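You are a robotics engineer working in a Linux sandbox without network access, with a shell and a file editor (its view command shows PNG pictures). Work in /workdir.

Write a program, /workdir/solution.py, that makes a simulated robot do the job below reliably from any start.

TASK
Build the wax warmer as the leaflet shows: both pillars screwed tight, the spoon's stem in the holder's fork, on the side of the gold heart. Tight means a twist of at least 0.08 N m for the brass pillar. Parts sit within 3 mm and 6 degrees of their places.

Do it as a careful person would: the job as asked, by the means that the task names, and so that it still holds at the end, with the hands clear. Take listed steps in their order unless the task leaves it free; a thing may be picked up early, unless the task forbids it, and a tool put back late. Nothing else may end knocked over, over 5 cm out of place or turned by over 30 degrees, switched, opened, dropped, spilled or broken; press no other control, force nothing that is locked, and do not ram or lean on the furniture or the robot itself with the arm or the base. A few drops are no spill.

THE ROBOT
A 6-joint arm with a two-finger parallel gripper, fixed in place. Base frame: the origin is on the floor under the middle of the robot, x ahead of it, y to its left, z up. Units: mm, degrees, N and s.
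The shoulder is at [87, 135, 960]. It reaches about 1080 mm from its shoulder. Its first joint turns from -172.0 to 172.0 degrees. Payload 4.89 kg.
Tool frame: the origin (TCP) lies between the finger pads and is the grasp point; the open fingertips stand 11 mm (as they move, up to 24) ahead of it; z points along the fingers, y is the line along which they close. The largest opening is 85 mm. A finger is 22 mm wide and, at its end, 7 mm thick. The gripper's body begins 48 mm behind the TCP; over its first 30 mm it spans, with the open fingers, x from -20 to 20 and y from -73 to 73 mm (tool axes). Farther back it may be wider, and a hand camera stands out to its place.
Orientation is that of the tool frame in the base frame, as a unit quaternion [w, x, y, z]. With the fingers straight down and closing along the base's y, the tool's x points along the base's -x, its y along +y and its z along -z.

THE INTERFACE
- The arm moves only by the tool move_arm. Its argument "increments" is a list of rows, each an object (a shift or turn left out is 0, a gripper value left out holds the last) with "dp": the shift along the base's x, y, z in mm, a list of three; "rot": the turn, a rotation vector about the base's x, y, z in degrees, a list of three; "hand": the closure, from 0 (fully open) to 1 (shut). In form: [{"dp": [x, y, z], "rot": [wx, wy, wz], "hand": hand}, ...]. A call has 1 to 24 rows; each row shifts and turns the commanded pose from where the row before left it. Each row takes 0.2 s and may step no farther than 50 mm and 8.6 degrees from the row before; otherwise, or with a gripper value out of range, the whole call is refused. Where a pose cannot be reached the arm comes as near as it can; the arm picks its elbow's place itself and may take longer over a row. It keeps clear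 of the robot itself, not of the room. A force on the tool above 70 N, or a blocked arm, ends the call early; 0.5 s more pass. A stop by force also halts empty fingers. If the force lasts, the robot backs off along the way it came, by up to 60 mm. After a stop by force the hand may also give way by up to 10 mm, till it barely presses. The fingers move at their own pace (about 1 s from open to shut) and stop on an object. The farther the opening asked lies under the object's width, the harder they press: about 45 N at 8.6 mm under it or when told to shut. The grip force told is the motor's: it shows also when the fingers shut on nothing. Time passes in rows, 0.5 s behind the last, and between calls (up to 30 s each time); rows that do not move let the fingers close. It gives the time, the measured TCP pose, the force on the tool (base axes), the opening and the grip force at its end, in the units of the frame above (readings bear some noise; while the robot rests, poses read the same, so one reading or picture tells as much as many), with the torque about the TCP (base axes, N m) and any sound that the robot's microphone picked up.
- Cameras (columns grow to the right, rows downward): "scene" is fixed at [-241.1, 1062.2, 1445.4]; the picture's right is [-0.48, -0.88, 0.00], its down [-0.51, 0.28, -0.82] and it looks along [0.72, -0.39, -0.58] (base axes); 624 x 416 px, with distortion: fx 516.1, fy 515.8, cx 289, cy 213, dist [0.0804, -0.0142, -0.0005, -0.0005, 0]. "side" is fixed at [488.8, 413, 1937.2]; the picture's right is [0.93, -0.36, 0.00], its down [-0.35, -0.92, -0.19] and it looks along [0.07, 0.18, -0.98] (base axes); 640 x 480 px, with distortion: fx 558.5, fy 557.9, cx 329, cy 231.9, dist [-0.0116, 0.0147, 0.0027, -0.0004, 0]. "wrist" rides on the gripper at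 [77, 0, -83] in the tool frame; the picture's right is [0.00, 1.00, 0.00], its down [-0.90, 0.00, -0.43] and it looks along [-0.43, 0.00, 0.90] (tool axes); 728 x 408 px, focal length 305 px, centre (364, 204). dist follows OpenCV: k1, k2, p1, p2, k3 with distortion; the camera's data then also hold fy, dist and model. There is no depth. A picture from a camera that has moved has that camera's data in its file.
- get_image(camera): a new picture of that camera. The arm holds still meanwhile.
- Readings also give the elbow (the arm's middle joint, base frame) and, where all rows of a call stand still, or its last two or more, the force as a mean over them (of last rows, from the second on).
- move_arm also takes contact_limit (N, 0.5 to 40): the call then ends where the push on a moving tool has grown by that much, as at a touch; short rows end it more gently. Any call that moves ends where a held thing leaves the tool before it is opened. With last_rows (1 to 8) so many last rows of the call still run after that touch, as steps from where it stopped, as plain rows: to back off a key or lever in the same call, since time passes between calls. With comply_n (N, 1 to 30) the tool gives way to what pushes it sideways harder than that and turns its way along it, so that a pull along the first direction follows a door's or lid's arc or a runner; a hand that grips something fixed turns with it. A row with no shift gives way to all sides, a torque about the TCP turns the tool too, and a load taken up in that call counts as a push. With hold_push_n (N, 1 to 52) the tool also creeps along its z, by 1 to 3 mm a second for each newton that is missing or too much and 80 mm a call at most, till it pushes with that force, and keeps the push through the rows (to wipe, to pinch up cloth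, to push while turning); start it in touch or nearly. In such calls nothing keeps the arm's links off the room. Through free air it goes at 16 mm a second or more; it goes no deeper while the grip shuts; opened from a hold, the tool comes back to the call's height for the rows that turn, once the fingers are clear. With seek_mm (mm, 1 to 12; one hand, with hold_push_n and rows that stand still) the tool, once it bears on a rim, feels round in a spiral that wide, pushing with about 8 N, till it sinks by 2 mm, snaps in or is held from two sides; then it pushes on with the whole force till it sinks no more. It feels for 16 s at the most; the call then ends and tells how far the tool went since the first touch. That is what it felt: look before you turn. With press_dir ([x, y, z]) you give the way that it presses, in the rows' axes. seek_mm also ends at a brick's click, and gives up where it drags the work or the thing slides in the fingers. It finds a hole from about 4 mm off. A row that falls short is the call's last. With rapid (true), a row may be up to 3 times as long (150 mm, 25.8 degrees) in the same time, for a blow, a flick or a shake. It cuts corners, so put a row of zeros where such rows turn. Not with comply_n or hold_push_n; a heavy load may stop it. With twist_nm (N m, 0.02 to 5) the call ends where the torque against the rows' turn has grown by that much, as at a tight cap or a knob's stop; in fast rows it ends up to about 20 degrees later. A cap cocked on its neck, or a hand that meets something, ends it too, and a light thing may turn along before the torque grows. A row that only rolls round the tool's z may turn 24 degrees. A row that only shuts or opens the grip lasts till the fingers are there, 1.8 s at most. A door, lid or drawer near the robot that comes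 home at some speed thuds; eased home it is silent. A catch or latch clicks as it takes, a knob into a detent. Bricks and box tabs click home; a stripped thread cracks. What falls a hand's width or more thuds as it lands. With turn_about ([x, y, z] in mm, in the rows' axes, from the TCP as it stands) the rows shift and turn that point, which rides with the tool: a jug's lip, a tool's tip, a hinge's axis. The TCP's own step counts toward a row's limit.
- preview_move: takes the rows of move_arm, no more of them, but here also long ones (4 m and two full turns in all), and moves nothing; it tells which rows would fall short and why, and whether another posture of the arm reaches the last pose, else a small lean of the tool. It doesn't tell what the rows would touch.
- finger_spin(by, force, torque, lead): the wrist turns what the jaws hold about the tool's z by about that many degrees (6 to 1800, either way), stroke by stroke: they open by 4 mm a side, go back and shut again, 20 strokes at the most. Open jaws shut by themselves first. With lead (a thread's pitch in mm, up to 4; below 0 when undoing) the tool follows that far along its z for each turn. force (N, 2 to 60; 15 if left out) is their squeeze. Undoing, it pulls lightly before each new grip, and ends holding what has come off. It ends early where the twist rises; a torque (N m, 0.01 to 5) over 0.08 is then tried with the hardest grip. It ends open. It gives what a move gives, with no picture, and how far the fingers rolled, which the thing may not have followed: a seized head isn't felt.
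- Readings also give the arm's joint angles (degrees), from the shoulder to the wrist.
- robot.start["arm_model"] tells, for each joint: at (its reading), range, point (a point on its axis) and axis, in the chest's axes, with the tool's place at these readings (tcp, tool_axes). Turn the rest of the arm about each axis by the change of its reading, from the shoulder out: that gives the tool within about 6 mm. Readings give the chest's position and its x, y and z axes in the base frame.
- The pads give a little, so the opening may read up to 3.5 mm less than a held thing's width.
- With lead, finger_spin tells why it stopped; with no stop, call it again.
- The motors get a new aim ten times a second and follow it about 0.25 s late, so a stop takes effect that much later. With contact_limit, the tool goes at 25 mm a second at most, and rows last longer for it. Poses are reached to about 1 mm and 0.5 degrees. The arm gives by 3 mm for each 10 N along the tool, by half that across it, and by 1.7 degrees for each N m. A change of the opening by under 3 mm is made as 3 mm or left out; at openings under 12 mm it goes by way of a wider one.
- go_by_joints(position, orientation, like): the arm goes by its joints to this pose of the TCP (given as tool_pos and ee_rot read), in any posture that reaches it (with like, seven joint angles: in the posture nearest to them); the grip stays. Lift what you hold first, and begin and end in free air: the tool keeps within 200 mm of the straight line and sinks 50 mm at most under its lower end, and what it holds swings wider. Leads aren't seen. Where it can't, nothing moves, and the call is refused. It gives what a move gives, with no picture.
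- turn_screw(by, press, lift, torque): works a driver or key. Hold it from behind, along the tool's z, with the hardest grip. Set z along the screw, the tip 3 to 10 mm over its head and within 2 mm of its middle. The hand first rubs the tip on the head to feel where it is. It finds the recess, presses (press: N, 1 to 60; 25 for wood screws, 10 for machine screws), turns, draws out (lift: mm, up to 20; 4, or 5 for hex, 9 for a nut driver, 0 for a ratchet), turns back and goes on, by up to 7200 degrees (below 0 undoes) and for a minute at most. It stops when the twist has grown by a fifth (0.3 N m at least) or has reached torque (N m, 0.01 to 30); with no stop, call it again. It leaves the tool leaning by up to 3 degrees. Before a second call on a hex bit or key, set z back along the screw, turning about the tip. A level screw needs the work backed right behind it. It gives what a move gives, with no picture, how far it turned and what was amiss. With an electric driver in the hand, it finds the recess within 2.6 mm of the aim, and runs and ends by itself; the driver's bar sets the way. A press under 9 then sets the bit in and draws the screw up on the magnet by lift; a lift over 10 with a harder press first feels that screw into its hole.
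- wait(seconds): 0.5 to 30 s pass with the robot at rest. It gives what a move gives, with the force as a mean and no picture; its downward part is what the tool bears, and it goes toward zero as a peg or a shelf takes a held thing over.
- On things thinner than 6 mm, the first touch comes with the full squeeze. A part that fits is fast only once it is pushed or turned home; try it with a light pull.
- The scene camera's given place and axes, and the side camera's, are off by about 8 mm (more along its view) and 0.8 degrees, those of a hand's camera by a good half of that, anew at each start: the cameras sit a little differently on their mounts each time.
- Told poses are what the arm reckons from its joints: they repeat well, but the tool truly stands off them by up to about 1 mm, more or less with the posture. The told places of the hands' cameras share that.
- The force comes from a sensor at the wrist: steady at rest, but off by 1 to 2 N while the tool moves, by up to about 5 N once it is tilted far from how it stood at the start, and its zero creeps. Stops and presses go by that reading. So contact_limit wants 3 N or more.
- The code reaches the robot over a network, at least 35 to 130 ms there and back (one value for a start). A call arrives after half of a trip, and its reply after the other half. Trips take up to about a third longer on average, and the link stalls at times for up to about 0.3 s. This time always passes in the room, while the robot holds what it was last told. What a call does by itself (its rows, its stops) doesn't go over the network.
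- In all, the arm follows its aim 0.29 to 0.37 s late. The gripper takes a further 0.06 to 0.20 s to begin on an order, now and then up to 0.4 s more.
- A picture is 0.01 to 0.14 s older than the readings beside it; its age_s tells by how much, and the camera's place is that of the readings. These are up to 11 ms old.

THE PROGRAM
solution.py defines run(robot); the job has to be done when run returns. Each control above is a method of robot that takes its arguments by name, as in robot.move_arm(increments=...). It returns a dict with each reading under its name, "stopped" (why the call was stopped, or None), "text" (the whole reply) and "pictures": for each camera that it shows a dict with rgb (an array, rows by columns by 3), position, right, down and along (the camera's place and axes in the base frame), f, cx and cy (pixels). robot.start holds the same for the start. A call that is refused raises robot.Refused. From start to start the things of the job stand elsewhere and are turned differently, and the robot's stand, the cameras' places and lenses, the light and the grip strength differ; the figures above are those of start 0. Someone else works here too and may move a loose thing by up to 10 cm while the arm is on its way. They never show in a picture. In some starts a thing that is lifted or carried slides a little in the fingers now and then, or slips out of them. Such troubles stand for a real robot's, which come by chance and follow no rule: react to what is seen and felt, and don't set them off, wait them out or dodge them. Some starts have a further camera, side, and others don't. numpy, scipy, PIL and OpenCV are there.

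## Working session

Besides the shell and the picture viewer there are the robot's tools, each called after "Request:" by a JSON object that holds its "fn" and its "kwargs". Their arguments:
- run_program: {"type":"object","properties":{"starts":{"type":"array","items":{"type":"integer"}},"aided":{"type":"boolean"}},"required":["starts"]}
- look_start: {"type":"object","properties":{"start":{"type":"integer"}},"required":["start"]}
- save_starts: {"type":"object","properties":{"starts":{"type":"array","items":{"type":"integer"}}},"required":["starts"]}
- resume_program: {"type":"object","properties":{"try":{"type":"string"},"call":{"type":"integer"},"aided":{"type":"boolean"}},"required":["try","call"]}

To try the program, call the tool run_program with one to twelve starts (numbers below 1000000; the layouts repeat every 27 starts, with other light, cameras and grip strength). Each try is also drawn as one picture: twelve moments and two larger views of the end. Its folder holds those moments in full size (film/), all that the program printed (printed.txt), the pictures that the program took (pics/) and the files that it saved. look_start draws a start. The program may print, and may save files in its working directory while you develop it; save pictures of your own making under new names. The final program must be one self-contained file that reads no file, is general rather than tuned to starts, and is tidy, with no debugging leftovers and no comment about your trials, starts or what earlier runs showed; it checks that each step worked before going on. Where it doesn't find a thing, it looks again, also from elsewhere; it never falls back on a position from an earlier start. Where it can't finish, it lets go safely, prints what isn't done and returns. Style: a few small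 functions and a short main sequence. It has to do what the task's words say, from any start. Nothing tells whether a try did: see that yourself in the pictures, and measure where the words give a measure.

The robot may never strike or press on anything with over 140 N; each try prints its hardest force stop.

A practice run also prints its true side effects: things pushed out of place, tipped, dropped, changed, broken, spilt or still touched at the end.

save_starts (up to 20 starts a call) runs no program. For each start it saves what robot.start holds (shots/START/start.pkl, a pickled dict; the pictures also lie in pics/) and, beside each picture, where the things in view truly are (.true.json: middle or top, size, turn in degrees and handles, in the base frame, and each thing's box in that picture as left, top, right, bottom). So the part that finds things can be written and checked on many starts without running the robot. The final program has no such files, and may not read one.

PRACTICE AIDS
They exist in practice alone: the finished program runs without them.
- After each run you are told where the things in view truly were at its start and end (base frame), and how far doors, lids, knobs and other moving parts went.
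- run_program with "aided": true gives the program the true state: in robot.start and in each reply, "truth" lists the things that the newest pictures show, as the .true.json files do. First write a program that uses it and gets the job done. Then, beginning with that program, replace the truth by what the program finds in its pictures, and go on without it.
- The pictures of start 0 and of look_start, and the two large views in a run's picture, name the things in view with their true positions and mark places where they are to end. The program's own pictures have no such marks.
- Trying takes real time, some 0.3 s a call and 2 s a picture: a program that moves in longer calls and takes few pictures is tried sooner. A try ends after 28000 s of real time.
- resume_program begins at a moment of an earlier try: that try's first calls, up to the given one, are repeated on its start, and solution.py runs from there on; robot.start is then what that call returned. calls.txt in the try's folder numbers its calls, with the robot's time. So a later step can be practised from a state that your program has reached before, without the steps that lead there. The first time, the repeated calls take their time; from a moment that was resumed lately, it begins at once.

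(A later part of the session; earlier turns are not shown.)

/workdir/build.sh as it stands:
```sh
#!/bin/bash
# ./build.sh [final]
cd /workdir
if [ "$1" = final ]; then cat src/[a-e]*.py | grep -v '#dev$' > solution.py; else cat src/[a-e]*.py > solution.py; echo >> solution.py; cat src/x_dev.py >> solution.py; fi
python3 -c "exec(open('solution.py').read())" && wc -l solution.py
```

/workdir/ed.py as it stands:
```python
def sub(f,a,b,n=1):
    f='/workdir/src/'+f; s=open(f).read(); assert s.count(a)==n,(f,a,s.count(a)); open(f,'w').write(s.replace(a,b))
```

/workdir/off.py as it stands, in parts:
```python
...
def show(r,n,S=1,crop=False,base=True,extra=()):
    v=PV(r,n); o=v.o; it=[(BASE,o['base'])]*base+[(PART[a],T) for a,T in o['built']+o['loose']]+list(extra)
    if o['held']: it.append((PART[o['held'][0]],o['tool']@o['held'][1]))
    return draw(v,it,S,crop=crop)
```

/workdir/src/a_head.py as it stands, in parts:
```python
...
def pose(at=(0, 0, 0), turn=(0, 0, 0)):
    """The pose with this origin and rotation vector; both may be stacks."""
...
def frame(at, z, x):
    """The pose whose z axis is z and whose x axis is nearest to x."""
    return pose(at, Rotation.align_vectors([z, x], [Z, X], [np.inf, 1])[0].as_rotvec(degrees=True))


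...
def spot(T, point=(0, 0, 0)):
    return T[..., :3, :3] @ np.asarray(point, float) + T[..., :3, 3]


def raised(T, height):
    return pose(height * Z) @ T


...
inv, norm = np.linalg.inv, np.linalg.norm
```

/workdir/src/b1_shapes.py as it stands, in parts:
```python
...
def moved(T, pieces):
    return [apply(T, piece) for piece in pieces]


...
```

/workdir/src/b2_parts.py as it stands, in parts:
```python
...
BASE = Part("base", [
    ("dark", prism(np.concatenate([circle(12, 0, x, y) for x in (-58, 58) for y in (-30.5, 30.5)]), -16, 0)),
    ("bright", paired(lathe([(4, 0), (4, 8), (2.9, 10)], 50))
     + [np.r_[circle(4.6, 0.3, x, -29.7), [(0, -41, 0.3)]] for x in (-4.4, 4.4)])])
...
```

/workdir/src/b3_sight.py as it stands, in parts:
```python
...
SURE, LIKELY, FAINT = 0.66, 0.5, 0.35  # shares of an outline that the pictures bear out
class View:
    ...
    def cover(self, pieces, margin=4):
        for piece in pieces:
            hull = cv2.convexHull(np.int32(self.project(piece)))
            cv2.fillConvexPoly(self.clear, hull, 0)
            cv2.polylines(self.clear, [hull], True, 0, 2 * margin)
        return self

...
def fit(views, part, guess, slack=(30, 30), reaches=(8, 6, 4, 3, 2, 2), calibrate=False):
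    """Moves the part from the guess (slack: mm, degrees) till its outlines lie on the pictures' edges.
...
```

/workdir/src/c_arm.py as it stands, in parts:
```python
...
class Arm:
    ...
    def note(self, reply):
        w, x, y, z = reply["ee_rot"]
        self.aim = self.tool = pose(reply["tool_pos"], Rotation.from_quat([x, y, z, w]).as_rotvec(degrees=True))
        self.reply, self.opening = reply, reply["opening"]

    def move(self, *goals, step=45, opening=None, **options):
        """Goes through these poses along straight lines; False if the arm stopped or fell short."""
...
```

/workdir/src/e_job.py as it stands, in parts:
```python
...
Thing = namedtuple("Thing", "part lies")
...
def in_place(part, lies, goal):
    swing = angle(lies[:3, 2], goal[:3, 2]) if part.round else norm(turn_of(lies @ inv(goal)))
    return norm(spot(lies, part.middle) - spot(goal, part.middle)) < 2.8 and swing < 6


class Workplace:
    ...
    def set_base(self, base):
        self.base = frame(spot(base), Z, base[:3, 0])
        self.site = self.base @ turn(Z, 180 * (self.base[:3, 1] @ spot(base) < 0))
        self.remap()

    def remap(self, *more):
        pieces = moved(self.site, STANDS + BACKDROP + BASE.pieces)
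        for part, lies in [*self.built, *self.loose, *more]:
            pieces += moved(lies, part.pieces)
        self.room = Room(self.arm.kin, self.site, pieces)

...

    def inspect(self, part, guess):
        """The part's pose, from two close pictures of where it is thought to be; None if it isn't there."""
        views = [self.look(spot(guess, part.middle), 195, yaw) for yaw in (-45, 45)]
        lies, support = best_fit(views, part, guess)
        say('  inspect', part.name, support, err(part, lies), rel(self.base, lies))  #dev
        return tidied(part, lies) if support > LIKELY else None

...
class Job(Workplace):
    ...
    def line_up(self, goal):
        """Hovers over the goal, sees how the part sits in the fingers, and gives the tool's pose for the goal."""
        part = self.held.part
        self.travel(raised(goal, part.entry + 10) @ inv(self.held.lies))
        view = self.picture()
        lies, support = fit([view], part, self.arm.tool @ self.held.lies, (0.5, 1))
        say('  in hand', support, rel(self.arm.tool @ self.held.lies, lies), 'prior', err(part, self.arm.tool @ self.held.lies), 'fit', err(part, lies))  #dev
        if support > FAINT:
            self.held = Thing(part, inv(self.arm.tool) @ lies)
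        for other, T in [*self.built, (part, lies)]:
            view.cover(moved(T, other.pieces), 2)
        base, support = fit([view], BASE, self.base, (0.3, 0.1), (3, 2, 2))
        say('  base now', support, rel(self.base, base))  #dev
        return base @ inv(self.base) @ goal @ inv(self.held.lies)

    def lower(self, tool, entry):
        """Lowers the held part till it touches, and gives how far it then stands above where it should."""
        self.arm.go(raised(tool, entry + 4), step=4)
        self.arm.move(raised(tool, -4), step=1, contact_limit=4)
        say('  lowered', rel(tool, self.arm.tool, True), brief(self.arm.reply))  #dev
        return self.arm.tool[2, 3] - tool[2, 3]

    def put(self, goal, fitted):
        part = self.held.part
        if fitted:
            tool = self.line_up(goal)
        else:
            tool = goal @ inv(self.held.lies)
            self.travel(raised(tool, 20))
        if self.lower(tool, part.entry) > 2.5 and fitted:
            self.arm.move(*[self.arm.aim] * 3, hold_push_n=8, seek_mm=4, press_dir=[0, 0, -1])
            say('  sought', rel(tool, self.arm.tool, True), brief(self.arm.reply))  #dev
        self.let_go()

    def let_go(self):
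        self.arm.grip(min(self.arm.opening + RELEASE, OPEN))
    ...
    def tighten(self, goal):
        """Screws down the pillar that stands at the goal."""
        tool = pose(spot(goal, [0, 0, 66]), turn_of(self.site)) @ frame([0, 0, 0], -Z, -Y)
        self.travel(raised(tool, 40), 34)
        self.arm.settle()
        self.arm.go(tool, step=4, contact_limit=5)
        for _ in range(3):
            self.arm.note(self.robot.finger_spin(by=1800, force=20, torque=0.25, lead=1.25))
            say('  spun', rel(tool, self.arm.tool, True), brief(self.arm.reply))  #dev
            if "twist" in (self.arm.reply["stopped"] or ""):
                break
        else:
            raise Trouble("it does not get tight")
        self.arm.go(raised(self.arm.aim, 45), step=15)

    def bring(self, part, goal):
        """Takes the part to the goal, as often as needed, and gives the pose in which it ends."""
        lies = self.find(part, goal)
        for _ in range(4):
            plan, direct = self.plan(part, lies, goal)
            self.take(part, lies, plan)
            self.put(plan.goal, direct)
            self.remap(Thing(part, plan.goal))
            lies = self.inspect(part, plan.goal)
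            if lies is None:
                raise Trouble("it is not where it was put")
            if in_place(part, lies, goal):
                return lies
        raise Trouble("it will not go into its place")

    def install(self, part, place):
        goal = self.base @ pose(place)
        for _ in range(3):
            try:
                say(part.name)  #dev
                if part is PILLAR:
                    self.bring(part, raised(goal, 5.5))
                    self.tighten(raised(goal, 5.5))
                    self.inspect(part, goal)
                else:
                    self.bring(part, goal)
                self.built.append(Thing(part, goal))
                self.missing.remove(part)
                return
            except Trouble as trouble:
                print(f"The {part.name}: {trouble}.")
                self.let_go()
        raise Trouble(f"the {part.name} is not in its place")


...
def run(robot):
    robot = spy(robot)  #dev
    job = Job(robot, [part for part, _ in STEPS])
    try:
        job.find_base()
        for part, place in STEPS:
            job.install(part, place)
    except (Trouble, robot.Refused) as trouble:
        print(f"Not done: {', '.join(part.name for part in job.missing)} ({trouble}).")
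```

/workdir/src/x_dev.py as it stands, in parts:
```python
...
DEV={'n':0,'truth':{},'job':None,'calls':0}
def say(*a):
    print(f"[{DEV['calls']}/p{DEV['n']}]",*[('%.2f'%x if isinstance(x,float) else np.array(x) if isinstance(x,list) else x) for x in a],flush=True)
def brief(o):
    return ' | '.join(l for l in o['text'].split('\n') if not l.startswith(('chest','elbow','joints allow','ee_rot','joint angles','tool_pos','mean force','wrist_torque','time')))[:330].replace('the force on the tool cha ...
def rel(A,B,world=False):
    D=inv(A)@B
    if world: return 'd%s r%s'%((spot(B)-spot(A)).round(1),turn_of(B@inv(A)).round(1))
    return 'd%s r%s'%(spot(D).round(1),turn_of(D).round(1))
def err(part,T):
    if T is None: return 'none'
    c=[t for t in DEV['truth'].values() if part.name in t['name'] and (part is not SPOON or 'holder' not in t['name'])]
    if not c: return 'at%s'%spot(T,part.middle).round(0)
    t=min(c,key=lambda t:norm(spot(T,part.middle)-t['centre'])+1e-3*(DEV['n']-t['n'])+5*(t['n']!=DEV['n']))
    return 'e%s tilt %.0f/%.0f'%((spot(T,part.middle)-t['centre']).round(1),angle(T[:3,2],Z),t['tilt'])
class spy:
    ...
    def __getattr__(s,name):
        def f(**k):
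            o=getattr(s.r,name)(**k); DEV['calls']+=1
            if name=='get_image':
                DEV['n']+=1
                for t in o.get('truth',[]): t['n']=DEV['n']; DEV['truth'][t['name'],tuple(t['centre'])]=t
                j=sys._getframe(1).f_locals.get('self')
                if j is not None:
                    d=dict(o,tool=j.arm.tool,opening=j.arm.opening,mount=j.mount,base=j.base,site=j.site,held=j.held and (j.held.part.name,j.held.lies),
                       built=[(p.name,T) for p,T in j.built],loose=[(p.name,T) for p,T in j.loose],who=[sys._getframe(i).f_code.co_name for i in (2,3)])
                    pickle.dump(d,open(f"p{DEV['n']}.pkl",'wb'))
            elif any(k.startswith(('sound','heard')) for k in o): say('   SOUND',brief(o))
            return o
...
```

View /workdir/runs/018_start2/film.png

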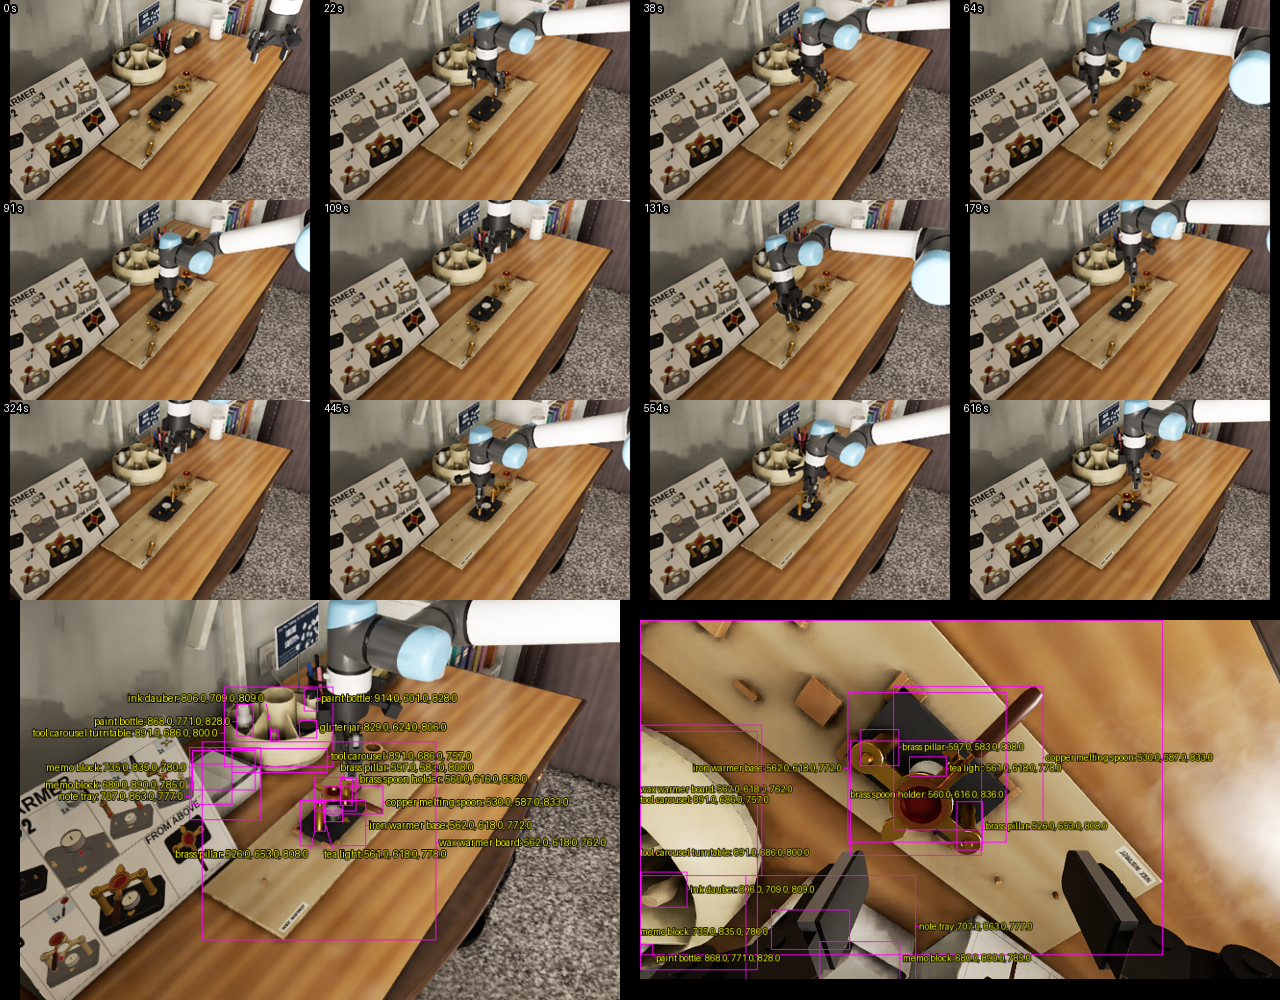

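```bash
cd /workdir
python3 - <<'E'
from ed import sub
sub('e_job.py','''        self.base = frame(spot(base), Z, base[:3, 0])
''','''        base = frame(spot(base), Z, base[:3, 0])
        self.built = [Thing(part, base @ inv(self.base) @ lies) for part, lies in self.built]
        self.base = base
''')
sub('e_job.py','''        say('  inspect', part.name, support, err(part, lies), rel(self.base, lies))  #dev
''','''        if support > LIKELY and norm(spot(lies) - spot(self.base)) < 90:
            self.set_base(self.sight_base(views, Thing(part, lies)))
        say('  inspect', part.name, support, err(part, lies), rel(self.base, lies))  #dev
''')
sub('e_job.py','''    def inspect(self, part, guess):''','''    def sight_base(self, views, thing):
        """The base's pose in these pictures, where the thing and what is built hide some of it."""
        for view, (part, lies) in product(views, [*self.built, thing]):
            view.cover(moved(lies, part.pieces), 2)
        base, support = fit(views, BASE, self.base, (0.3, 0.1), (5, 3, 2, 2))
        say('  base now', support, rel(self.base, base), err(BASE, base))  #dev
        return base if support > FAINT else self.base

    def inspect(self, part, guess):''')
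sub('e_job.py','''        for other, T in [*self.built, (part, lies)]:
            view.cover(moved(T, other.pieces), 2)
        base, support = fit([view], BASE, self.base, (0.3, 0.1), (3, 2, 2))
        say('  base now', support, rel(self.base, base))  #dev
        return base @ inv(self.base)''','''        return self.sight_base([view], Thing(part, lies)) @ inv(self.base)''')
sub('e_job.py','''        if self.lower(tool, part.entry) > 2.5 and fitted:
''','''        if self.lower(tool, part.entry) > 2.5 and fitted:
            self.arm.move(*[self.arm.aim] * 8, hold_push_n=7, comply_n=2, press_dir=[0, 0, -1])
            self.arm.note(self.arm.reply)
            say('  pressed', rel(tool, self.arm.tool, True), brief(self.arm.reply))  #dev
        if self.arm.tool[2, 3] - tool[2, 3] > 2.5 and fitted:
''')
sub('e_job.py','''            say('  sought', rel''','''            self.arm.note(self.arm.reply)
            say('  sought', rel''')
sub('e_job.py','''        goal = self.base @ pose(place)
        for _ in range(3):
            try:
''','''        for _ in range(3):
            try:
                goal = self.base @ pose(place)
''')
sub('e_job.py','''                    self.tighten(raised(goal, 5.5))
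                    self.inspect(part, goal)
''','''                    self.tighten(raised(self.base @ pose(place), 5.5))
                    self.inspect(part, goal)
''')
sub('e_job.py','self.built.append(Thing(part, goal))','self.built.append(Thing(part, self.base @ pose(place)))')
sub('e_job.py','''            if in_place(part, lies, goal):
                return lies''','''            self.remap(Thing(part, lies))
            if in_place(part, lies, goal):
                return lies''')
sub('x_dev.py',"            elif any(","            elif name=='finger_spin': pass\n            elif any(")
sub('e_job.py','''        print(f"Not done: {', '.join(part.name for part in job.missing)} ({trouble}).")
''','''        print(f"Not done: {', '.join(part.name for part in job.missing)} ({trouble}).")
    summary()  #dev
''')
sub('x_dev.py',"    print(f\"[{DEV['calls']}/p{DEV['n']}]\",*[('%.2f'%x if isinstance(x,float) else np.array(x) if isinstance(x,list) else x) for x in a],flush=True)",
"    _print(f\"[{DEV['calls']}/p{DEV['n']}]\",*[('%.2f'%x if isinstance(x,float) else np.array(x) if isinstance(x,list) else x) for x in a],file=open('log.txt','a'),flush=True)")
open('/workdir/src/x_dev.py','a').write('''_print=print
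def print(*a): say('!!',*a); _print(*[str(x)[:110] for x in a])
def summary(): _print('calls',DEV['calls'],'pics',DEV['n'])
''')
E
./build.sh
```

```text
858 solution.py
```

Request:
{"fn": "run_program", "kwargs": {"starts": [0,1,3,4,5,6,7,8,9,10,11,12], "aided": true}}

```text
start 0: the program ran to its end; ended at 579 s after 316 calls; force stops 0; side effects: none; picture: runs/019_start0/film.png
truly, at the start (base frame, mm): tea light middle [402.0, 832.0, 763.0], turned 124.0 degrees; brass spoon holder middle [762.0, 514.0, 773.0], turned -45.0 degrees; copper melting spoon middle [849.0, 373.0, 763.0], turned 28.0 degrees; brass pillar middle [539.0, 742.0, 769.0], turned 19.0 degrees; brass pillar middle [525.0, 819.0, 769.0], turned -19.0 degrees
truly, at the end (base frame, mm): tea light middle [633.0, 619.0, 778.0], turned -19.0 degrees; brass spoon holder middle [631.0, 617.0, 836.0], turned -45.0 degrees; copper melting spoon middle [602.0, 587.0, 833.0], turned -45.0 degrees; brass pillar middle [668.0, 583.0, 808.0], turned -129.0 degrees; brass pillar middle [598.0, 654.0, 808.0], turned 160.0 degrees; iron warmer base middle [633.0, 619.0, 772.0], turned -45.0 degrees; wax warmer board middle [633.0, 619.0, 762.0], turned -45.0 degrees; ink dauber middle [877.0, 709.0, 809.0], turned -45.0 degrees; glitter jar middle [899.0, 624.0, 806.0], turned -45.0 degrees; memo block middle [805.0, 835.0, 780.0], turned -45.0 degrees; memo block middle [751.0, 890.0, 785.0], turned -45.0 degrees; note tray middle [778.0, 863.0, 777.0], turned -45.0 degrees; paint bottle middle [939.0, 771.0, 828.0], turned -45.0 degrees; tool carousel turntable middle [962.0, 686.0, 800.0], turned to -0.0 degrees (shut 0.0, open 360.0); paint bottle middle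 [984.0, 601.0, 828.0], turned -45.0 degrees; tool carousel middle [962.0, 686.0, 757.0], turned -45.0 degrees
truly, parts that move: desk middle drawer slides from 0 (shut) to 330 (open) mm: 0 at the start, 0 to 0 on the way, 0 at the end; tool carousel turntable turns from 0 (shut) to 360 (open) degrees: -0 at the start, -0 to -0 on the way, -0 at the end
calls 316 pics 58

start 1: the program ran to its end; ended at 673 s after 397 calls; force stops 0; side effects: none; picture: runs/019_start1/film.png
truly, at the start (base frame, mm): tea light middle [659.0, 471.0, 767.0], turned 174.0 degrees; brass spoon holder middle [833.0, 444.0, 773.0], turned -45.0 degrees; copper melting spoon middle [940.0, 314.0, 763.0], turned 56.0 degrees; brass pillar middle [617.0, 614.0, 769.0], turned 110.0 degrees; brass pillar middle [574.0, 552.0, 768.0], turned -146.0 degrees
truly, at the end (base frame, mm): tea light middle [704.0, 549.0, 778.0], turned 127.0 degrees; brass spoon holder middle [703.0, 547.0, 836.0], turned -45.0 degrees; copper melting spoon middle [673.0, 517.0, 833.0], turned -45.0 degrees; brass pillar middle [739.0, 513.0, 808.0], turned 150.0 degrees; brass pillar middle [669.0, 584.0, 808.0], turned 162.0 degrees; iron warmer base middle [704.0, 548.0, 772.0], turned -45.0 degrees; wax warmer board middle [704.0, 548.0, 762.0], turned -45.0 degrees; desk middle drawer middle [652.0, 493.0, 641.0], slid to 0.0 (shut 0.0, open 330.0); ink dauber middle [947.0, 638.0, 809.0], turned -45.0 degrees; glitter jar middle [970.0, 553.0, 806.0], turned -45.0 degrees; memo block middle [876.0, 764.0, 780.0], turned -45.0 degrees; memo block middle [822.0, 819.0, 785.0], turned -45.0 degrees; note tray middle [849.0, 792.0, 777.0], turned -45.0 degrees;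 paint bottle middle [1010.0, 700.0, 828.0], turned -45.0 degrees; tool carousel turntable middle [1032.0, 615.0, 800.0], turned to -0.0 degrees (shut 0.0, open 360.0); paint bottle middle [1055.0, 530.0, 828.0], turned -45.0 degrees
truly, parts that move: tool carousel turntable turns from 0 (shut) to 360 (open) degrees: -0 at the start, -0 to -0 on the way, -0 at the end; desk middle drawer slides from 0 (shut) to 330 (open) mm: 0 at the start, 0 to 0 on the way, 0 at the end; desk top right drawer slides from 0 (shut) to 330 (open) mm: 0 at the start, 0 to 0 on the way, 0 at the end
calls 397 pics 70

start 3: the program ran to its end; ended at 880 s after 534 calls; force stops 0; side effects: none; picture: runs/019_start3/film.png
truly, at the start (base frame, mm): tea light middle [425.0, 722.0, 767.0], turned -135.0 degrees; brass spoon holder middle [656.0, 479.0, 773.0], turned -45.0 degrees; copper melting spoon middle [791.0, 369.0, 757.0], turned 117.0 degrees; brass pillar middle [350.0, 663.0, 769.0], turned -30.0 degrees; brass pillar middle [407.0, 669.0, 769.0], turned 77.0 degrees
truly, at the end (base frame, mm): tea light middle [527.0, 584.0, 778.0], turned 114.0 degrees; brass spoon holder middle [526.0, 582.0, 836.0], turned -45.0 degrees; copper melting spoon middle [497.0, 553.0, 833.0], turned -45.0 degrees; brass pillar middle [492.0, 619.0, 808.0], turned 141.0 degrees; brass pillar middle [562.0, 548.0, 808.0], turned 147.0 degrees; iron warmer base middle [527.0, 584.0, 772.0], turned -45.0 degrees; wax warmer board middle [527.0, 583.0, 762.0], turned -45.0 degrees; ink dauber middle [771.0, 673.0, 809.0], turned -45.0 degrees; glitter jar middle [793.0, 588.0, 806.0], turned -45.0 degrees; memo block middle [699.0, 800.0, 780.0],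 turned -45.0 degrees; memo block middle [645.0, 854.0, 785.0], turned -45.0 degrees; note tray middle [672.0, 827.0, 777.0], turned -45.0 degrees; paint bottle middle [833.0, 736.0, 828.0], turned -45.0 degrees; tool carousel turntable middle [856.0, 651.0, 800.0], turned to -0.0 degrees (shut 0.0, open 360.0); paint bottle middle [878.0, 566.0, 828.0], turned -45.0 degrees; tool carousel middle [856.0, 651.0, 757.0], turned -45.0 degrees
truly, parts that move: tool carousel turntable turns from 0 (shut) to 360 (open) degrees: -0 at the start, -0 to -0 on the way, -0 at the end; desk top left drawer slides from 0 (shut) to 330 (open) mm: 0 at the start, 0 to 0 on the way, 0 at the end
The pillar: stopped in row 7: the held thing left the tool; the commanded pose is now the measured one.
The pillar: it is not where it was put.
The holder: the fingers did not close on it as they should.
The holder: stopped in row 5: the held thing left the tool; the commanded pose is now the measured one.
calls 534 pics 93

start 4: the program ran to its end; ended at 664 s after 378 calls; force stops 0; side effects: none; picture: runs/019_start4/film.png
truly, at the start (base frame, mm): tea light middle [345.0, 694.0, 767.0], turned 131.0 degrees; brass spoon holder middle [691.0, 444.0, 773.0], turned -45.0 degrees; copper melting spoon middle [759.0, 366.0, 773.0], turned -45.0 degrees; brass pillar middle [570.0, 687.0, 766.0], turned 17.0 degrees; brass pillar middle [325.0, 608.0, 760.0], turned -136.0 degrees; iron warmer base middle [562.0, 548.0, 772.0], turned -45.0 degrees; wax warmer board middle [562.0, 548.0, 762.0], turned -45.0 degrees
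truly, at the end (base frame, mm): tea light middle [562.0, 548.0, 778.0], turned 68.0 degrees; brass spoon holder middle [560.0, 547.0, 836.0], turned -45.0 degrees; copper melting spoon middle [530.0, 517.0, 833.0], turned -45.0 degrees; brass pillar middle [597.0, 513.0, 808.0], turned 133.0 degrees; brass pillar middle [526.0, 584.0, 808.0], turned 86.0 degrees; iron warmer base middle [561.0, 548.0, 772.0], turned -45.0 degrees; wax warmer board middle [562.0, 548.0, 762.0], turned -45.0 degrees; desk middle drawer middle [510.0, 493.0, 641.0], slid to 0.0 (shut 0.0, open 330.0); ink dauber middle [806.0, 638.0, 809.0], turned -45.0 degrees; glitter jar middle [829.0, 553.0, 806.0], turned -45.0 degrees; memo block middle [734.0, 765.0, 780.0], turned -45.0 degrees; memo block middle [680.0, 819.0, 785.0], turned -45.0 degrees; note tray middle [707.0, 792.0, 777.0], turned -45.0 degrees; paint bottle middle [868.0, 701.0, 828.0], turned -45.0 degrees; tool carousel turntable middle [891.0, 616.0, 800.0], turned to -0.0 degrees (shut 0.0, open 360.0); paint bottle middle [914.0, 531.0, 828.0], turned -45.0 degrees
truly, parts that move: tool carousel turntable turns from 0 (shut) to 360 (open) degrees: -0 at the start, -0 to -0 on the way, -0 at the end; task lamp head turns from 0 (shut) to 100 (open) degrees: 33 at the start, 33 to 33 on the way, 33 at the end; desk middle drawer slides from 0 (shut) to 330 (open) mm: 0 at the start, 0 to 0 on the way, 0 at the end; desk top left drawer slides from 0 (shut) to 330 (open) mm: 0 at the start, 0 to 0 on the way, 0 at the end; desk bottom left drawer slides from 0 (shut) to 330 (open) mm: 0 at the start, 0 to 0 on the way, 0 at the end
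The holder: the fingers did not close on it as they should.
The holder: the fingers did not close on it as they should.
calls 378 pics 70

start 5: the program ran to its end; ended at 602 s after 331 calls; force stops 0; side effects: none; picture: runs/019_start5/film.png
truly, at the start (base frame, mm): tea light middle [604.0, 652.0, 764.0], turned 16.0 degrees; brass spoon holder middle [742.0, 429.0, 773.0], turned 74.0 degrees; copper melting spoon middle [801.0, 278.0, 762.0], turned 107.0 degrees; brass pillar middle [563.0, 352.0, 760.0], turned 61.0 degrees; brass pillar middle [485.0, 593.0, 769.0], turned 179.0 degrees; iron warmer base middle [598.0, 513.0, 772.0], turned -45.0 degrees; wax warmer board middle [598.0, 513.0, 762.0], turned -45.0 degrees; desk middle drawer middle [546.0, 458.0, 641.0], slid to 0.0 (shut 0.0, open 330.0)
truly, at the end (base frame, mm): tea light middle [597.0, 512.0, 778.0], turned 152.0 degrees; brass spoon holder middle [596.0, 511.0, 836.0], turned -45.0 degrees; copper melting spoon middle [566.0, 482.0, 833.0], turned -47.0 degrees; brass pillar middle [633.0, 477.0, 808.0], turned -115.0 degrees; brass pillar middle [562.0, 548.0, 808.0], turned 162.0 degrees; iron warmer base middle [598.0, 513.0, 772.0], turned -45.0 degrees; wax warmer board middle [598.0, 513.0, 762.0], turned -45.0 degrees; desk middle drawer middle [546.0, 458.0, 641.0], slid to 0.0 (shut 0.0, open 330.0); ink dauber middle [841.0, 603.0, 809.0], turned -45.0 degrees; glitter jar middle [864.0, 518.0, 806.0], turned -45.0 degrees; memo block middle [770.0, 729.0, 780.0], turned -45.0 degrees; memo block middle [716.0, 783.0, 785.0], turned -45.0 degrees; note tray middle [742.0, 757.0, 777.0], turned -45.0 degrees; paint bottle middle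 [904.0, 665.0, 828.0], turned -45.0 degrees; tool carousel turntable middle [926.0, 580.0, 800.0], turned to -0.0 degrees (shut 0.0, open 360.0); paint bottle middle [949.0, 495.0, 828.0], turned -45.0 degrees
truly, parts that move: desk middle drawer slides from 0 (shut) to 330 (open) mm: 0 at the start, 0 to 0 on the way, 0 at the end; tool carousel turntable turns from 0 (shut) to 360 (open) degrees: -0 at the start, -0 to -0 on the way, -0 at the end; task lamp head turns from 0 (shut) to 100 (open) degrees: 33 at the start, 33 to 33 on the way, 33 at the end; desk top right drawer slides from 0 (shut) to 330 (open) mm: 0 at the start, 0 to 0 on the way, 0 at the end
calls 331 pics 61

start 6: the program ran to its end; ended at 218 s after 176 calls; force stops 0; side effects: none; picture: runs/019_start6/film.png
truly, at the start (base frame, mm): tea light middle [679.0, 470.0, 767.0], turned 84.0 degrees; brass spoon holder middle [762.0, 515.0, 773.0], turned -45.0 degrees; copper melting spoon middle [855.0, 418.0, 762.0], turned 117.0 degrees; brass pillar middle [517.0, 755.0, 769.0], turned 29.0 degrees; brass pillar middle [550.0, 600.0, 769.0], turned 36.0 degrees
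truly, at the end (base frame, mm): tea light middle [632.0, 619.0, 778.0], turned 42.0 degrees; brass spoon holder middle [762.0, 515.0, 773.0], turned -45.0 degrees; copper melting spoon middle [855.0, 418.0, 762.0], turned 117.0 degrees; brass pillar middle [517.0, 755.0, 769.0], turned 29.0 degrees; brass pillar middle [550.0, 600.0, 769.0], turned 36.0 degrees; iron warmer base middle [633.0, 619.0, 772.0], turned -45.0 degrees; wax warmer board middle [633.0, 619.0, 762.0], turned -45.0 degrees; glitter jar middle [899.0, 624.0, 806.0], turned -45.0 degrees; ink dauber middle [876.0, 709.0, 809.0], turned -45.0 degrees; memo block middle [805.0, 835.0, 780.0], turned -45.0 degrees; note tray middle [777.0, 863.0, 777.0], turned -45.0 degrees; memo block middle [751.0, 890.0, 785.0], turned -45.0 degrees; tool carousel turntable middle [961.0, 686.0, 800.0], turned to -0.0 degrees (shut 0.0, open 360.0); tool carousel middle [961.0, 686.0, 757.0], turned -45.0 degrees; paint bottle middle [984.0, 601.0, 828.0], turned -45.0 degrees; paint bottle middle [939.0, 771.0, 828.0], turned -45.0 degrees
truly, parts that move: tool carousel turntable turns from 0 (shut) to 360 (open) degrees: -0 at the start, -0 to -0 on the way, -0 at the end
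The pillar: the fingers did not close on it as they should.
The pillar: the fingers did not close on it as they should.
The pillar: the fingers did not close on it as they should.
Not done: pillar, pillar, holder, spoon (the pillar is not in its place).
calls 176 pics 36

start 7: the program ran to its end; ended at 638 s after 372 calls; force stops 0; side effects: none; picture: runs/019_start7/film.png
truly, at the start (base frame, mm): tea light middle [480.0, 733.0, 767.0], turned -170.0 degrees; brass spoon holder middle [833.0, 444.0, 773.0], turned -45.0 degrees; copper melting spoon middle [893.0, 331.0, 764.0], turned 107.0 degrees; brass pillar middle [576.0, 744.0, 769.0], turned -57.0 degrees; brass pillar middle [496.0, 633.0, 768.0], turned -179.0 degrees
truly, at the end (base frame, mm): tea light middle [703.0, 548.0, 778.0], turned 154.0 degrees; brass spoon holder middle [702.0, 547.0, 836.0], turned -45.0 degrees; copper melting spoon middle [673.0, 517.0, 833.0], turned -45.0 degrees; brass pillar middle [668.0, 584.0, 808.0], turned -166.0 degrees; brass pillar middle [739.0, 513.0, 808.0], turned 145.0 degrees; iron warmer base middle [703.0, 548.0, 772.0], turned -45.0 degrees; wax warmer board middle [704.0, 548.0, 762.0], turned -45.0 degrees; desk middle drawer middle [652.0, 493.0, 641.0], slid to 0.0 (shut 0.0, open 330.0); ink dauber middle [947.0, 638.0, 809.0], turned -45.0 degrees; glitter jar middle [970.0, 553.0, 806.0], turned -45.0 degrees; memo block middle [876.0, 764.0, 780.0], turned -45.0 degrees; memo block middle [822.0, 819.0, 785.0], turned -45.0 degrees; note tray middle [849.0, 792.0, 777.0], turned -45.0 degrees; paint bottle middle [1010.0, 700.0, 828.0], turned -45.0 degrees; tool carousel turntable middle [1032.0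, 615.0, 800.0], turned to -0.0 degrees (shut 0.0, open 360.0); paint bottle middle [1055.0, 530.0, 828.0], turned -45.0 degrees
truly, parts that move: desk middle drawer slides from 0 (shut) to 330 (open) mm: 0 at the start, 0 to 0 on the way, 0 at the end; tool carousel turntable turns from 0 (shut) to 360 (open) degrees: -0 at the start, -0 to -0 on the way, -0 at the end; desk top left drawer slides from 0 (shut) to 330 (open) mm: 0 at the start, 0 to 0 on the way, 0 at the end; desk bottom left drawer slides from 0 (shut) to 330 (open) mm: 0 at the start, 0 to 0 on the way, 0 at the end
calls 372 pics 64

start 8: the program ran to its end; ended at 707 s after 432 calls; force stops 0; side effects: none; picture: runs/019_start8/film.png
truly, at the start (base frame, mm): tea light middle [425.0, 808.0, 767.0], turned 172.0 degrees; brass spoon holder middle [762.0, 515.0, 773.0], turned -45.0 degrees; copper melting spoon middle [840.0, 387.0, 762.0], turned 70.0 degrees; brass pillar middle [531.0, 666.0, 769.0], turned 75.0 degrees; brass pillar middle [529.0, 776.0, 769.0], turned 69.0 degrees
truly, at the end (base frame, mm): tea light middle [632.0, 619.0, 778.0], turned 122.0 degrees; brass spoon holder middle [630.0, 617.0, 836.0], turned -45.0 degrees; copper melting spoon middle [601.0, 588.0, 833.0], turned -45.0 degrees; brass pillar middle [667.0, 584.0, 808.0], turned 161.0 degrees; brass pillar middle [596.0, 654.0, 808.0], turned -160.0 degrees; iron warmer base middle [632.0, 619.0, 772.0], turned -45.0 degrees; wax warmer board middle [632.0, 619.0, 762.0], turned -45.0 degrees; ink dauber middle [876.0, 709.0, 809.0], turned -45.0 degrees; glitter jar middle [899.0, 624.0, 806.0], turned -45.0 degrees; memo block middle [805.0, 835.0, 780.0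], turned -45.0 degrees; memo block middle [751.0, 890.0, 785.0], turned -45.0 degrees; note tray middle [777.0, 863.0, 777.0], turned -45.0 degrees; paint bottle middle [939.0, 771.0, 828.0], turned -45.0 degrees; tool carousel turntable middle [961.0, 686.0, 800.0], turned to -0.0 degrees (shut 0.0, open 360.0); paint bottle middle [984.0, 601.0, 828.0], turned -45.0 degrees; tool carousel middle [961.0, 686.0, 757.0], turned -45.0 degrees
truly, parts that move: tool carousel turntable turns from 0 (shut) to 360 (open) degrees: -0 at the start, -0 to -0 on the way, -0 at the end; desk top right drawer slides from 0 (shut) to 330 (open) mm: 0 at the start, 0 to 0 on the way, 0 at the end
The pillar: it has moved.
The spoon: it is not where it was put.
The spoon: stopped in row 5: the held thing left the tool; the commanded pose is now the measured one.
calls 432 pics 79

start 9: the program ran to its end; ended at 836 s after 485 calls; force stops 0; side effects: none; picture: runs/019_start9/film.png
truly, at the start (base frame, mm): tea light middle [355.0, 773.0, 765.0], turned 92.0 degrees; brass spoon holder middle [632.0, 384.0, 768.0], turned 24.0 degrees; copper melting spoon middle [801.0, 338.0, 757.0], turned 133.0 degrees; brass pillar middle [477.0, 511.0, 768.0], turned -151.0 degrees; brass pillar middle [419.0, 585.0, 769.0], turned -14.0 degrees
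truly, at the end (base frame, mm): tea light middle [563.0, 548.0, 778.0], turned -68.0 degrees; brass spoon holder middle [561.0, 547.0, 836.0], turned -45.0 degrees; copper melting spoon middle [801.0, 338.0, 757.0], turned 133.0 degrees; brass pillar middle [598.0, 513.0, 808.0], turned -172.0 degrees; brass pillar middle [527.0, 583.0, 808.0], turned -153.0 degrees; iron warmer base middle [562.0, 548.0, 772.0], turned -45.0 degrees; wax warmer board middle [562.0, 548.0, 762.0], turned -45.0 degrees; ink dauber middle [806.0, 638.0, 809.0], turned -45.0 degrees; glitter jar middle [829.0, 553.0, 806.0], turned -45.0 degrees; memo block middle [734.0, 765.0, 780.0], turned -45.0 degrees; desk middle drawer middle [510.0, 493.0, 641.0], slid to 0.0 (shut 0.0, open 330.0); note tray middle [707.0, 792.0, 777.0], turned -45.0 degrees; memo block middle [680.0, 819.0, 785.0], turned -45.0 degrees; paint bottle middle [868.0, 701.0, 828.0], turned -45.0 degrees; tool carousel turntable middle [891.0, 616.0, 800.0], turned to -0.0 degrees (shut 0.0, open 360.0); paint bottle middle [914.0, 531.0, 828.0], turned -45.0 degrees
truly, parts that move: tool carousel turntable turns from 0 (shut) to 360 (open) degrees: -0 at the start, -0 to -0 on the way, -0 at the end; task lamp head turns from 0 (shut) to 100 (open) degrees: 33 at the start, 33 to 33 on the way, 33 at the end; desk middle drawer slides from 0 (shut) to 330 (open) mm: 0 at the start, 0 to 0 on the way, 0 at the end; desk top left drawer slides from 0 (shut) to 330 (open) mm: 0 at the start, 0 to 0 on the way, 0 at the end; desk bottom left drawer slides from 0 (shut) to 330 (open) mm: 0 at the start, 0 to 0 on the way, 0 at the end
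The holder: it will not go into its place.
The holder: it is nowhere to be seen.
The holder: it is nowhere to be seen.
Not done: holder, spoon (the holder is not in its place).
calls 485 pics 91

start 10: the program ran to its end; ended at 711 s after 403 calls; force stops 0; side effects: none; picture: runs/019_start10/film.png
truly, at the start (base frame, mm): tea light middle [355.0, 822.0, 767.0], turned -137.0 degrees; brass spoon holder middle [691.0, 585.0, 773.0], turned -45.0 degrees; copper melting spoon middle [752.0, 455.0, 761.0], turned -81.0 degrees; brass pillar middle [370.0, 677.0, 760.0], turned 62.0 degrees; brass pillar middle [402.0, 953.0, 767.0], turned 88.0 degrees
truly, at the end (base frame, mm): tea light middle [563.0, 690.0, 778.0], turned -169.0 degrees; brass spoon holder middle [561.0, 688.0, 836.0], turned -45.0 degrees; copper melting spoon middle [530.0, 658.0, 833.0], turned -45.0 degrees; brass pillar middle [598.0, 654.0, 808.0], turned 171.0 degrees; brass pillar middle [527.0, 725.0, 808.0], turned 118.0 degrees; iron warmer base middle [562.0, 689.0, 772.0], turned -45.0 degrees; wax warmer board middle [562.0, 689.0, 762.0], turned -45.0 degrees; ink dauber middle [806.0, 779.0, 809.0], turned -45.0 degrees; glitter jar middle [829.0, 694.0, 806.0], turned -45.0 degrees; memo block middle [735.0, 906.0, 780.0], turned -45.0 degrees; memo block middle [680.0, 960.0, 785.0], turned -45.0 degrees; note tray middle [707.0, 933.0, 777.0], turned -45.0 degrees; paint bottle middle [868.0, 842.0, 828.0], turned -45.0 degrees; tool carousel turntable middle [891.0, 757.0, 800.0], turned to -0.0 degrees (shut 0.0, open 360.0); paint bottle middle [914.0, 672.0, 828.0], turned -45.0 degrees; tool carousel middle [891.0, 757.0,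 757.0], turned -45.0 degrees
truly, parts that move: tool carousel turntable turns from 0 (shut) to 360 (open) degrees: -0 at the start, -0 to -0 on the way, -0 at the end
The tea light: it has moved.
The pillar: stopped in row 6: the held thing left the tool; the commanded pose is now the measured one.
calls 403 pics 73

start 11: the program ran to its end; ended at 586 s after 314 calls; force stops 0; side effects: none; picture: runs/019_start11/film.png
truly, at the start (base frame, mm): tea light middle [483.0, 569.0, 767.0], turned 15.0 degrees; brass spoon holder middle [649.0, 475.0, 771.0], turned 101.0 degrees; copper melting spoon middle [752.0, 404.0, 767.0], turned -54.0 degrees; brass pillar middle [422.0, 734.0, 769.0], turned 47.0 degrees; brass pillar middle [310.0, 641.0, 760.0], turned -128.0 degrees
truly, at the end (base frame, mm): tea light middle [562.0, 618.0, 778.0], turned -54.0 degrees; brass spoon holder middle [561.0, 617.0, 836.0], turned -45.0 degrees; copper melting spoon middle [531.0, 588.0, 833.0], turned -44.0 degrees; brass pillar middle [597.0, 583.0, 808.0], turned 160.0 degrees; brass pillar middle [527.0, 654.0, 808.0], turned -60.0 degrees; iron warmer base middle [562.0, 619.0, 772.0], turned -45.0 degrees; wax warmer board middle [562.0, 619.0, 762.0], turned -45.0 degrees; ink dauber middle [806.0, 709.0, 809.0], turned -45.0 degrees; glitter jar middle [828.0, 624.0, 806.0], turned -45.0 degrees; memo block middle [734.0, 835.0, 780.0], turned -45.0 degrees; memo block middle [680.0, 890.0, 785.0], turned -45.0 degrees; note tray middle [707.0, 863.0, 777.0], turned -45.0 degrees; paint bottle middle [868.0, 771.0, 828.0], turned -45.0 degrees; tool carousel turntable middle [891.0, 686.0, 800.0], turned to -0.0 degrees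 (shut 0.0, open 360.0); paint bottle middle [913.0, 601.0, 828.0], turned -45.0 degrees; tool carousel middle [891.0, 686.0, 757.0], turned -45.0 degrees
truly, parts that move: tool carousel turntable turns from 0 (shut) to 360 (open) degrees: -0 at the start, -0 to -0 on the way, -0 at the end; desk top left drawer slides from 0 (shut) to 330 (open) mm: 0 at the start, 0 to 0 on the way, 0 at the end; desk top right drawer slides from 0 (shut) to 330 (open) mm: 0 at the start, 0 to 0 on the way, 0 at the end
calls 314 pics 58

start 12: the program ran to its end; ended at 586 s after 316 calls; force stops 0; side effects: none; picture: runs/019_start12/film.png
truly, at the start (base frame, mm): tea light middle [281.0, 797.0, 767.0], turned 149.0 degrees; brass spoon holder middle [545.0, 435.0, 771.0], turned -163.0 degrees; copper melting spoon middle [674.0, 355.0, 762.0], turned 93.0 degrees; brass pillar middle [529.0, 727.0, 760.0], turned 27.0 degrees; brass pillar middle [341.0, 778.0, 769.0], turned 12.0 degrees
truly, at the end (base frame, mm): tea light middle [456.0, 583.0, 778.0], turned 103.0 degrees; brass spoon holder middle [454.0, 582.0, 836.0], turned -45.0 degrees; copper melting spoon middle [424.0, 553.0, 833.0], turned -45.0 degrees; brass pillar middle [491.0, 549.0, 808.0], turned 95.0 degrees; brass pillar middle [421.0, 620.0, 808.0], turned 111.0 degrees; iron warmer base middle [456.0, 584.0, 772.0], turned -45.0 degrees; wax warmer board middle [456.0, 584.0, 762.0], turned -45.0 degrees; ink dauber middle [700.0, 673.0, 809.0], turned -45.0 degrees; glitter jar middle [723.0, 588.0, 806.0], turned -45.0 degrees; memo block middle [629.0, 800.0, 780.0], turned -45.0 degrees; memo block middle [574.0, 854.0, 785.0], turned -45.0 degrees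; note tray middle [601.0, 827.0, 777.0], turned -45.0 degrees; paint bottle middle [762.0, 736.0, 828.0], turned -45.0 degrees; tool carousel turntable middle [785.0, 651.0, 800.0], turned to -0.0 degrees (shut 0.0, open 360.0); paint bottle middle [808.0, 566.0, 828.0], turned -45.0 degrees; tool carousel middle [785.0, 651.0, 757.0], turned -45.0 degrees
truly, parts that move: tool carousel turntable turns from 0 (shut) to 360 (open) degrees: -0 at the start, -0 to -0 on the way, -0 at the end
calls 316 pics 58
```

```bash
cd /workdir; for s in 6 4; do echo "== $s"; grep -B5 '!!' runs/019_start$s/log.txt | grep -v survey | cut -c1-220; done; echo == 9; sed -n '/\] holder$/,$p' runs/019_start9/log.txt | grep -E 'inspect|!!|lowered' | cut -c1-200
```

```text
== 6
[106/p23]   inspect pillar 0.90 e[ 1.4 -0.8  2. ] tilt 85/87 d[-74.9 -60.2  -8. ] r[27.2 80.9 -2.7]
[106/p23]   plan [20.47]  tilt 35.44 50.00 open 26 grasp [-14.99   1.84  52.67] tool x [ 0.64 -0.08  0.77]
[110/p24]   last look 0.51 d[-0.1 -0.3 -0. ] r[-0.   0.1 -0. ]
[113/p24]   gripped force: [0.9, -2.0, 2.4] | opening: 22.0 | finger_force: 40.5
[113/p24] !! The pillar: the fingers did not close on it as they should.
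--
[136/p29]   inspect pillar 0.91 e[ 1.1 -1.   2. ] tilt 88/87 d[-75.2 -60.8  -6.2] r[23.  85.4 -7.4]
[136/p29]   plan [19.41]  tilt 28.51 60.00 open 26 grasp [-16.95   2.08  49.86] tool x [ 0.5  -0.06  0.87]
[140/p30]   last look 0.60 d[ 0.3 -0.3  0.2] r[-0. -0. -0.]
[143/p30]   gripped force: [0.5, -1.9, 2.3] | opening: 22.3 | finger_force: 40.3
[143/p30] !! The pillar: the fingers did not close on it as they should.
--
[166/p35]   inspect pillar 0.93 e[ 1.  -1.   2.4] tilt 88/87 d[-75.3 -61.   -5.9] r[41.2 78.4 13.3]
[166/p35]   plan [20.11]  tilt 38.41 50.00 open 26 grasp [-14.99   1.84  52.67] tool x [ 0.64 -0.08  0.77]
[170/p36]   last look 0.66 d[ 0.3 -0.3  0.1] r[ 0.  0. -0.]
[173/p36]   gripped force: [0.2, -2.2, 1.8] | opening: 22.0 | finger_force: 41.0
[173/p36] !! The pillar: the fingers did not close on it as they should.
[176/p36] !! Not done: pillar, pillar, holder, spoon (the pillar is not in its place).
== 4
[242/p45]   inspect holder 0.76 e[2.4 1.7 4.3] tilt 2/0 d[165.6  20.3  -4.3] r[ 2.   0.2 -0.4]
[242/p45]   plan [28.99]  tilt 2.02 0.00 open 59 grasp [-0.    0.   19.67] tool x [ 0.71  0.71 -0.  ]
[246/p46]   last look 0.67 d[ 0.8  0.5 -0.5] r[-0.   0.1  0.2]
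[249/p46]    halt force: [1.1, -0.2, 0.3] | opening: 0.0 | finger_force: 1.6 | stopped in row 1: the held thing left the tool; the commanded pose is now the measured one
[249/p46]   gripped force: [1.1, -0.2, 0.3] | opening: 0.0 | finger_force: 1.6 | stopped in row 1: the held thing left the tool; the commanded pose is now the measured one
[249/p46] !! The holder: the fingers did not close on it as they should.
--
[272/p51]   inspect holder 0.76 e[2.2 1.7 4.1] tilt 3/0 d[167.5  19.5  -4.6] r[3.  0.4 0.4]
[272/p51]   plan [28.98]  tilt 3.08 0.00 open 59 grasp [-0.    0.   19.67] tool x [ 0.71  0.71 -0.  ]
[276/p52]   last look 0.63 d[ 0.5  0.3 -0.3] r[-0.   0.1  0.2]
[279/p52]   gripped force: [-0.6, -5.6, 10.7] | opening: 0.0 | finger_force: 26.0
[279/p52] !! The holder: the fingers did not close on it as they should.
== 9
[238/p45]   inspect holder 0.81 e[-1.6  1.6  3.3] tilt 6/7 d[162.9 -65.9 -10.5] r[ 5.4 -3.2 69.5]
[259/p47]   lowered d[-0.2 -0.2  1.1] r[0.4 0.  0.3] force: [0.2, 0.0, 1.5] | opening: 47.4 | finger_force: 32.2 | stopped in row 16: CONTACT
[270/p49]   inspect holder 0.74 e[1.  1.4 4.2] tilt 3/0 d[ 0.2 -0.2 58.3] r[ 2.2 -1.8  0.4]
[287/p51]   lowered d[0.3 0.3 1.8] r[-0.2  0.1 -0.2] force: [0.1, 0.4, 2.0] | opening: 47.4 | finger_force: 32.6 | stopped in row 17: CONTACT
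[298/p53]   inspect holder 0.73 e[0.5 0.9 4. ] tilt 3/0 d[-0.2 -0.  58.3] r[ 2.4 -2.4  0.1]
[315/p55]   lowered d[-0.5  0.4  0.9] r[-0.1 -0.3 -0. ] force: [0.1, 0.4, 1.4] | opening: 47.4 | finger_force: 32.7 | stopped in row 17: CONTACT
[326/p57]   inspect holder 0.70 e[1.2 1.1 5.1] tilt 3/0 d[ 0.1  0.4 59.3] r[ 1.6 -2.9 -0.6]
[343/p59]   lowered d[ 0.3 -0.1  8.5] r[-0.   0.1  0.2] force: [1.4, 0.7, 0.0] | opening: 47.4 | finger_force: 32.3 | stopped in row 7: CONTACT
[356/p61]   inspect holder 0.68 e[0.8 1.1 5.3] tilt 3/0 d[-0.2  0.1 59.5] r[ 1.2 -2.9 -0.7]
[356/p61] !! The holder: it will not go into its place.
[379/p66]   inspect holder 0.17 e[-11.   39.2 -52.4] tilt 71/0 d[-31.4  14.9   5.9] r[  69.5  -70.  -138. ]
[399/p71]   inspect holder 0.19 e[  0.5  27.5 -61.7] tilt 22/0 d[-21.2  17.1  -7.1] r[-22.1   7.7 -71.3]
[419/p76]   inspect holder 0.19 e[  8.1   2.  -22.5] tilt 24/0 d[ 4.9  8.  32.2] r[ 23.8  10.3 -83.7]
[419/p76] !! The holder: it is nowhere to be seen.
[442/p81]   inspect holder 0.17 e[ 29.7 -12.9 -77.7] tilt 57/0 d[ 31.8  15.1 -20.7] r[ 47.8 -31.4  17.5]
[462/p86]   inspect holder 0.22 e[ -6.4  -1.6 -63. ] tilt 73/0 d[ 1.8 -8.7 -4.5] r[ 101.9  -29.8 -143.1]
[482/p91]   inspect holder 0.23 e[  6.5  11.2 -83.7] tilt 79/0 d[  2.3  10.9 -24.5] r[ 13.6 -78.8 -20.5]
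[482/p91] !! The holder: it is nowhere to be seen.
[485/p91] !! Not done: holder, spoon (the holder is not in its place).
```

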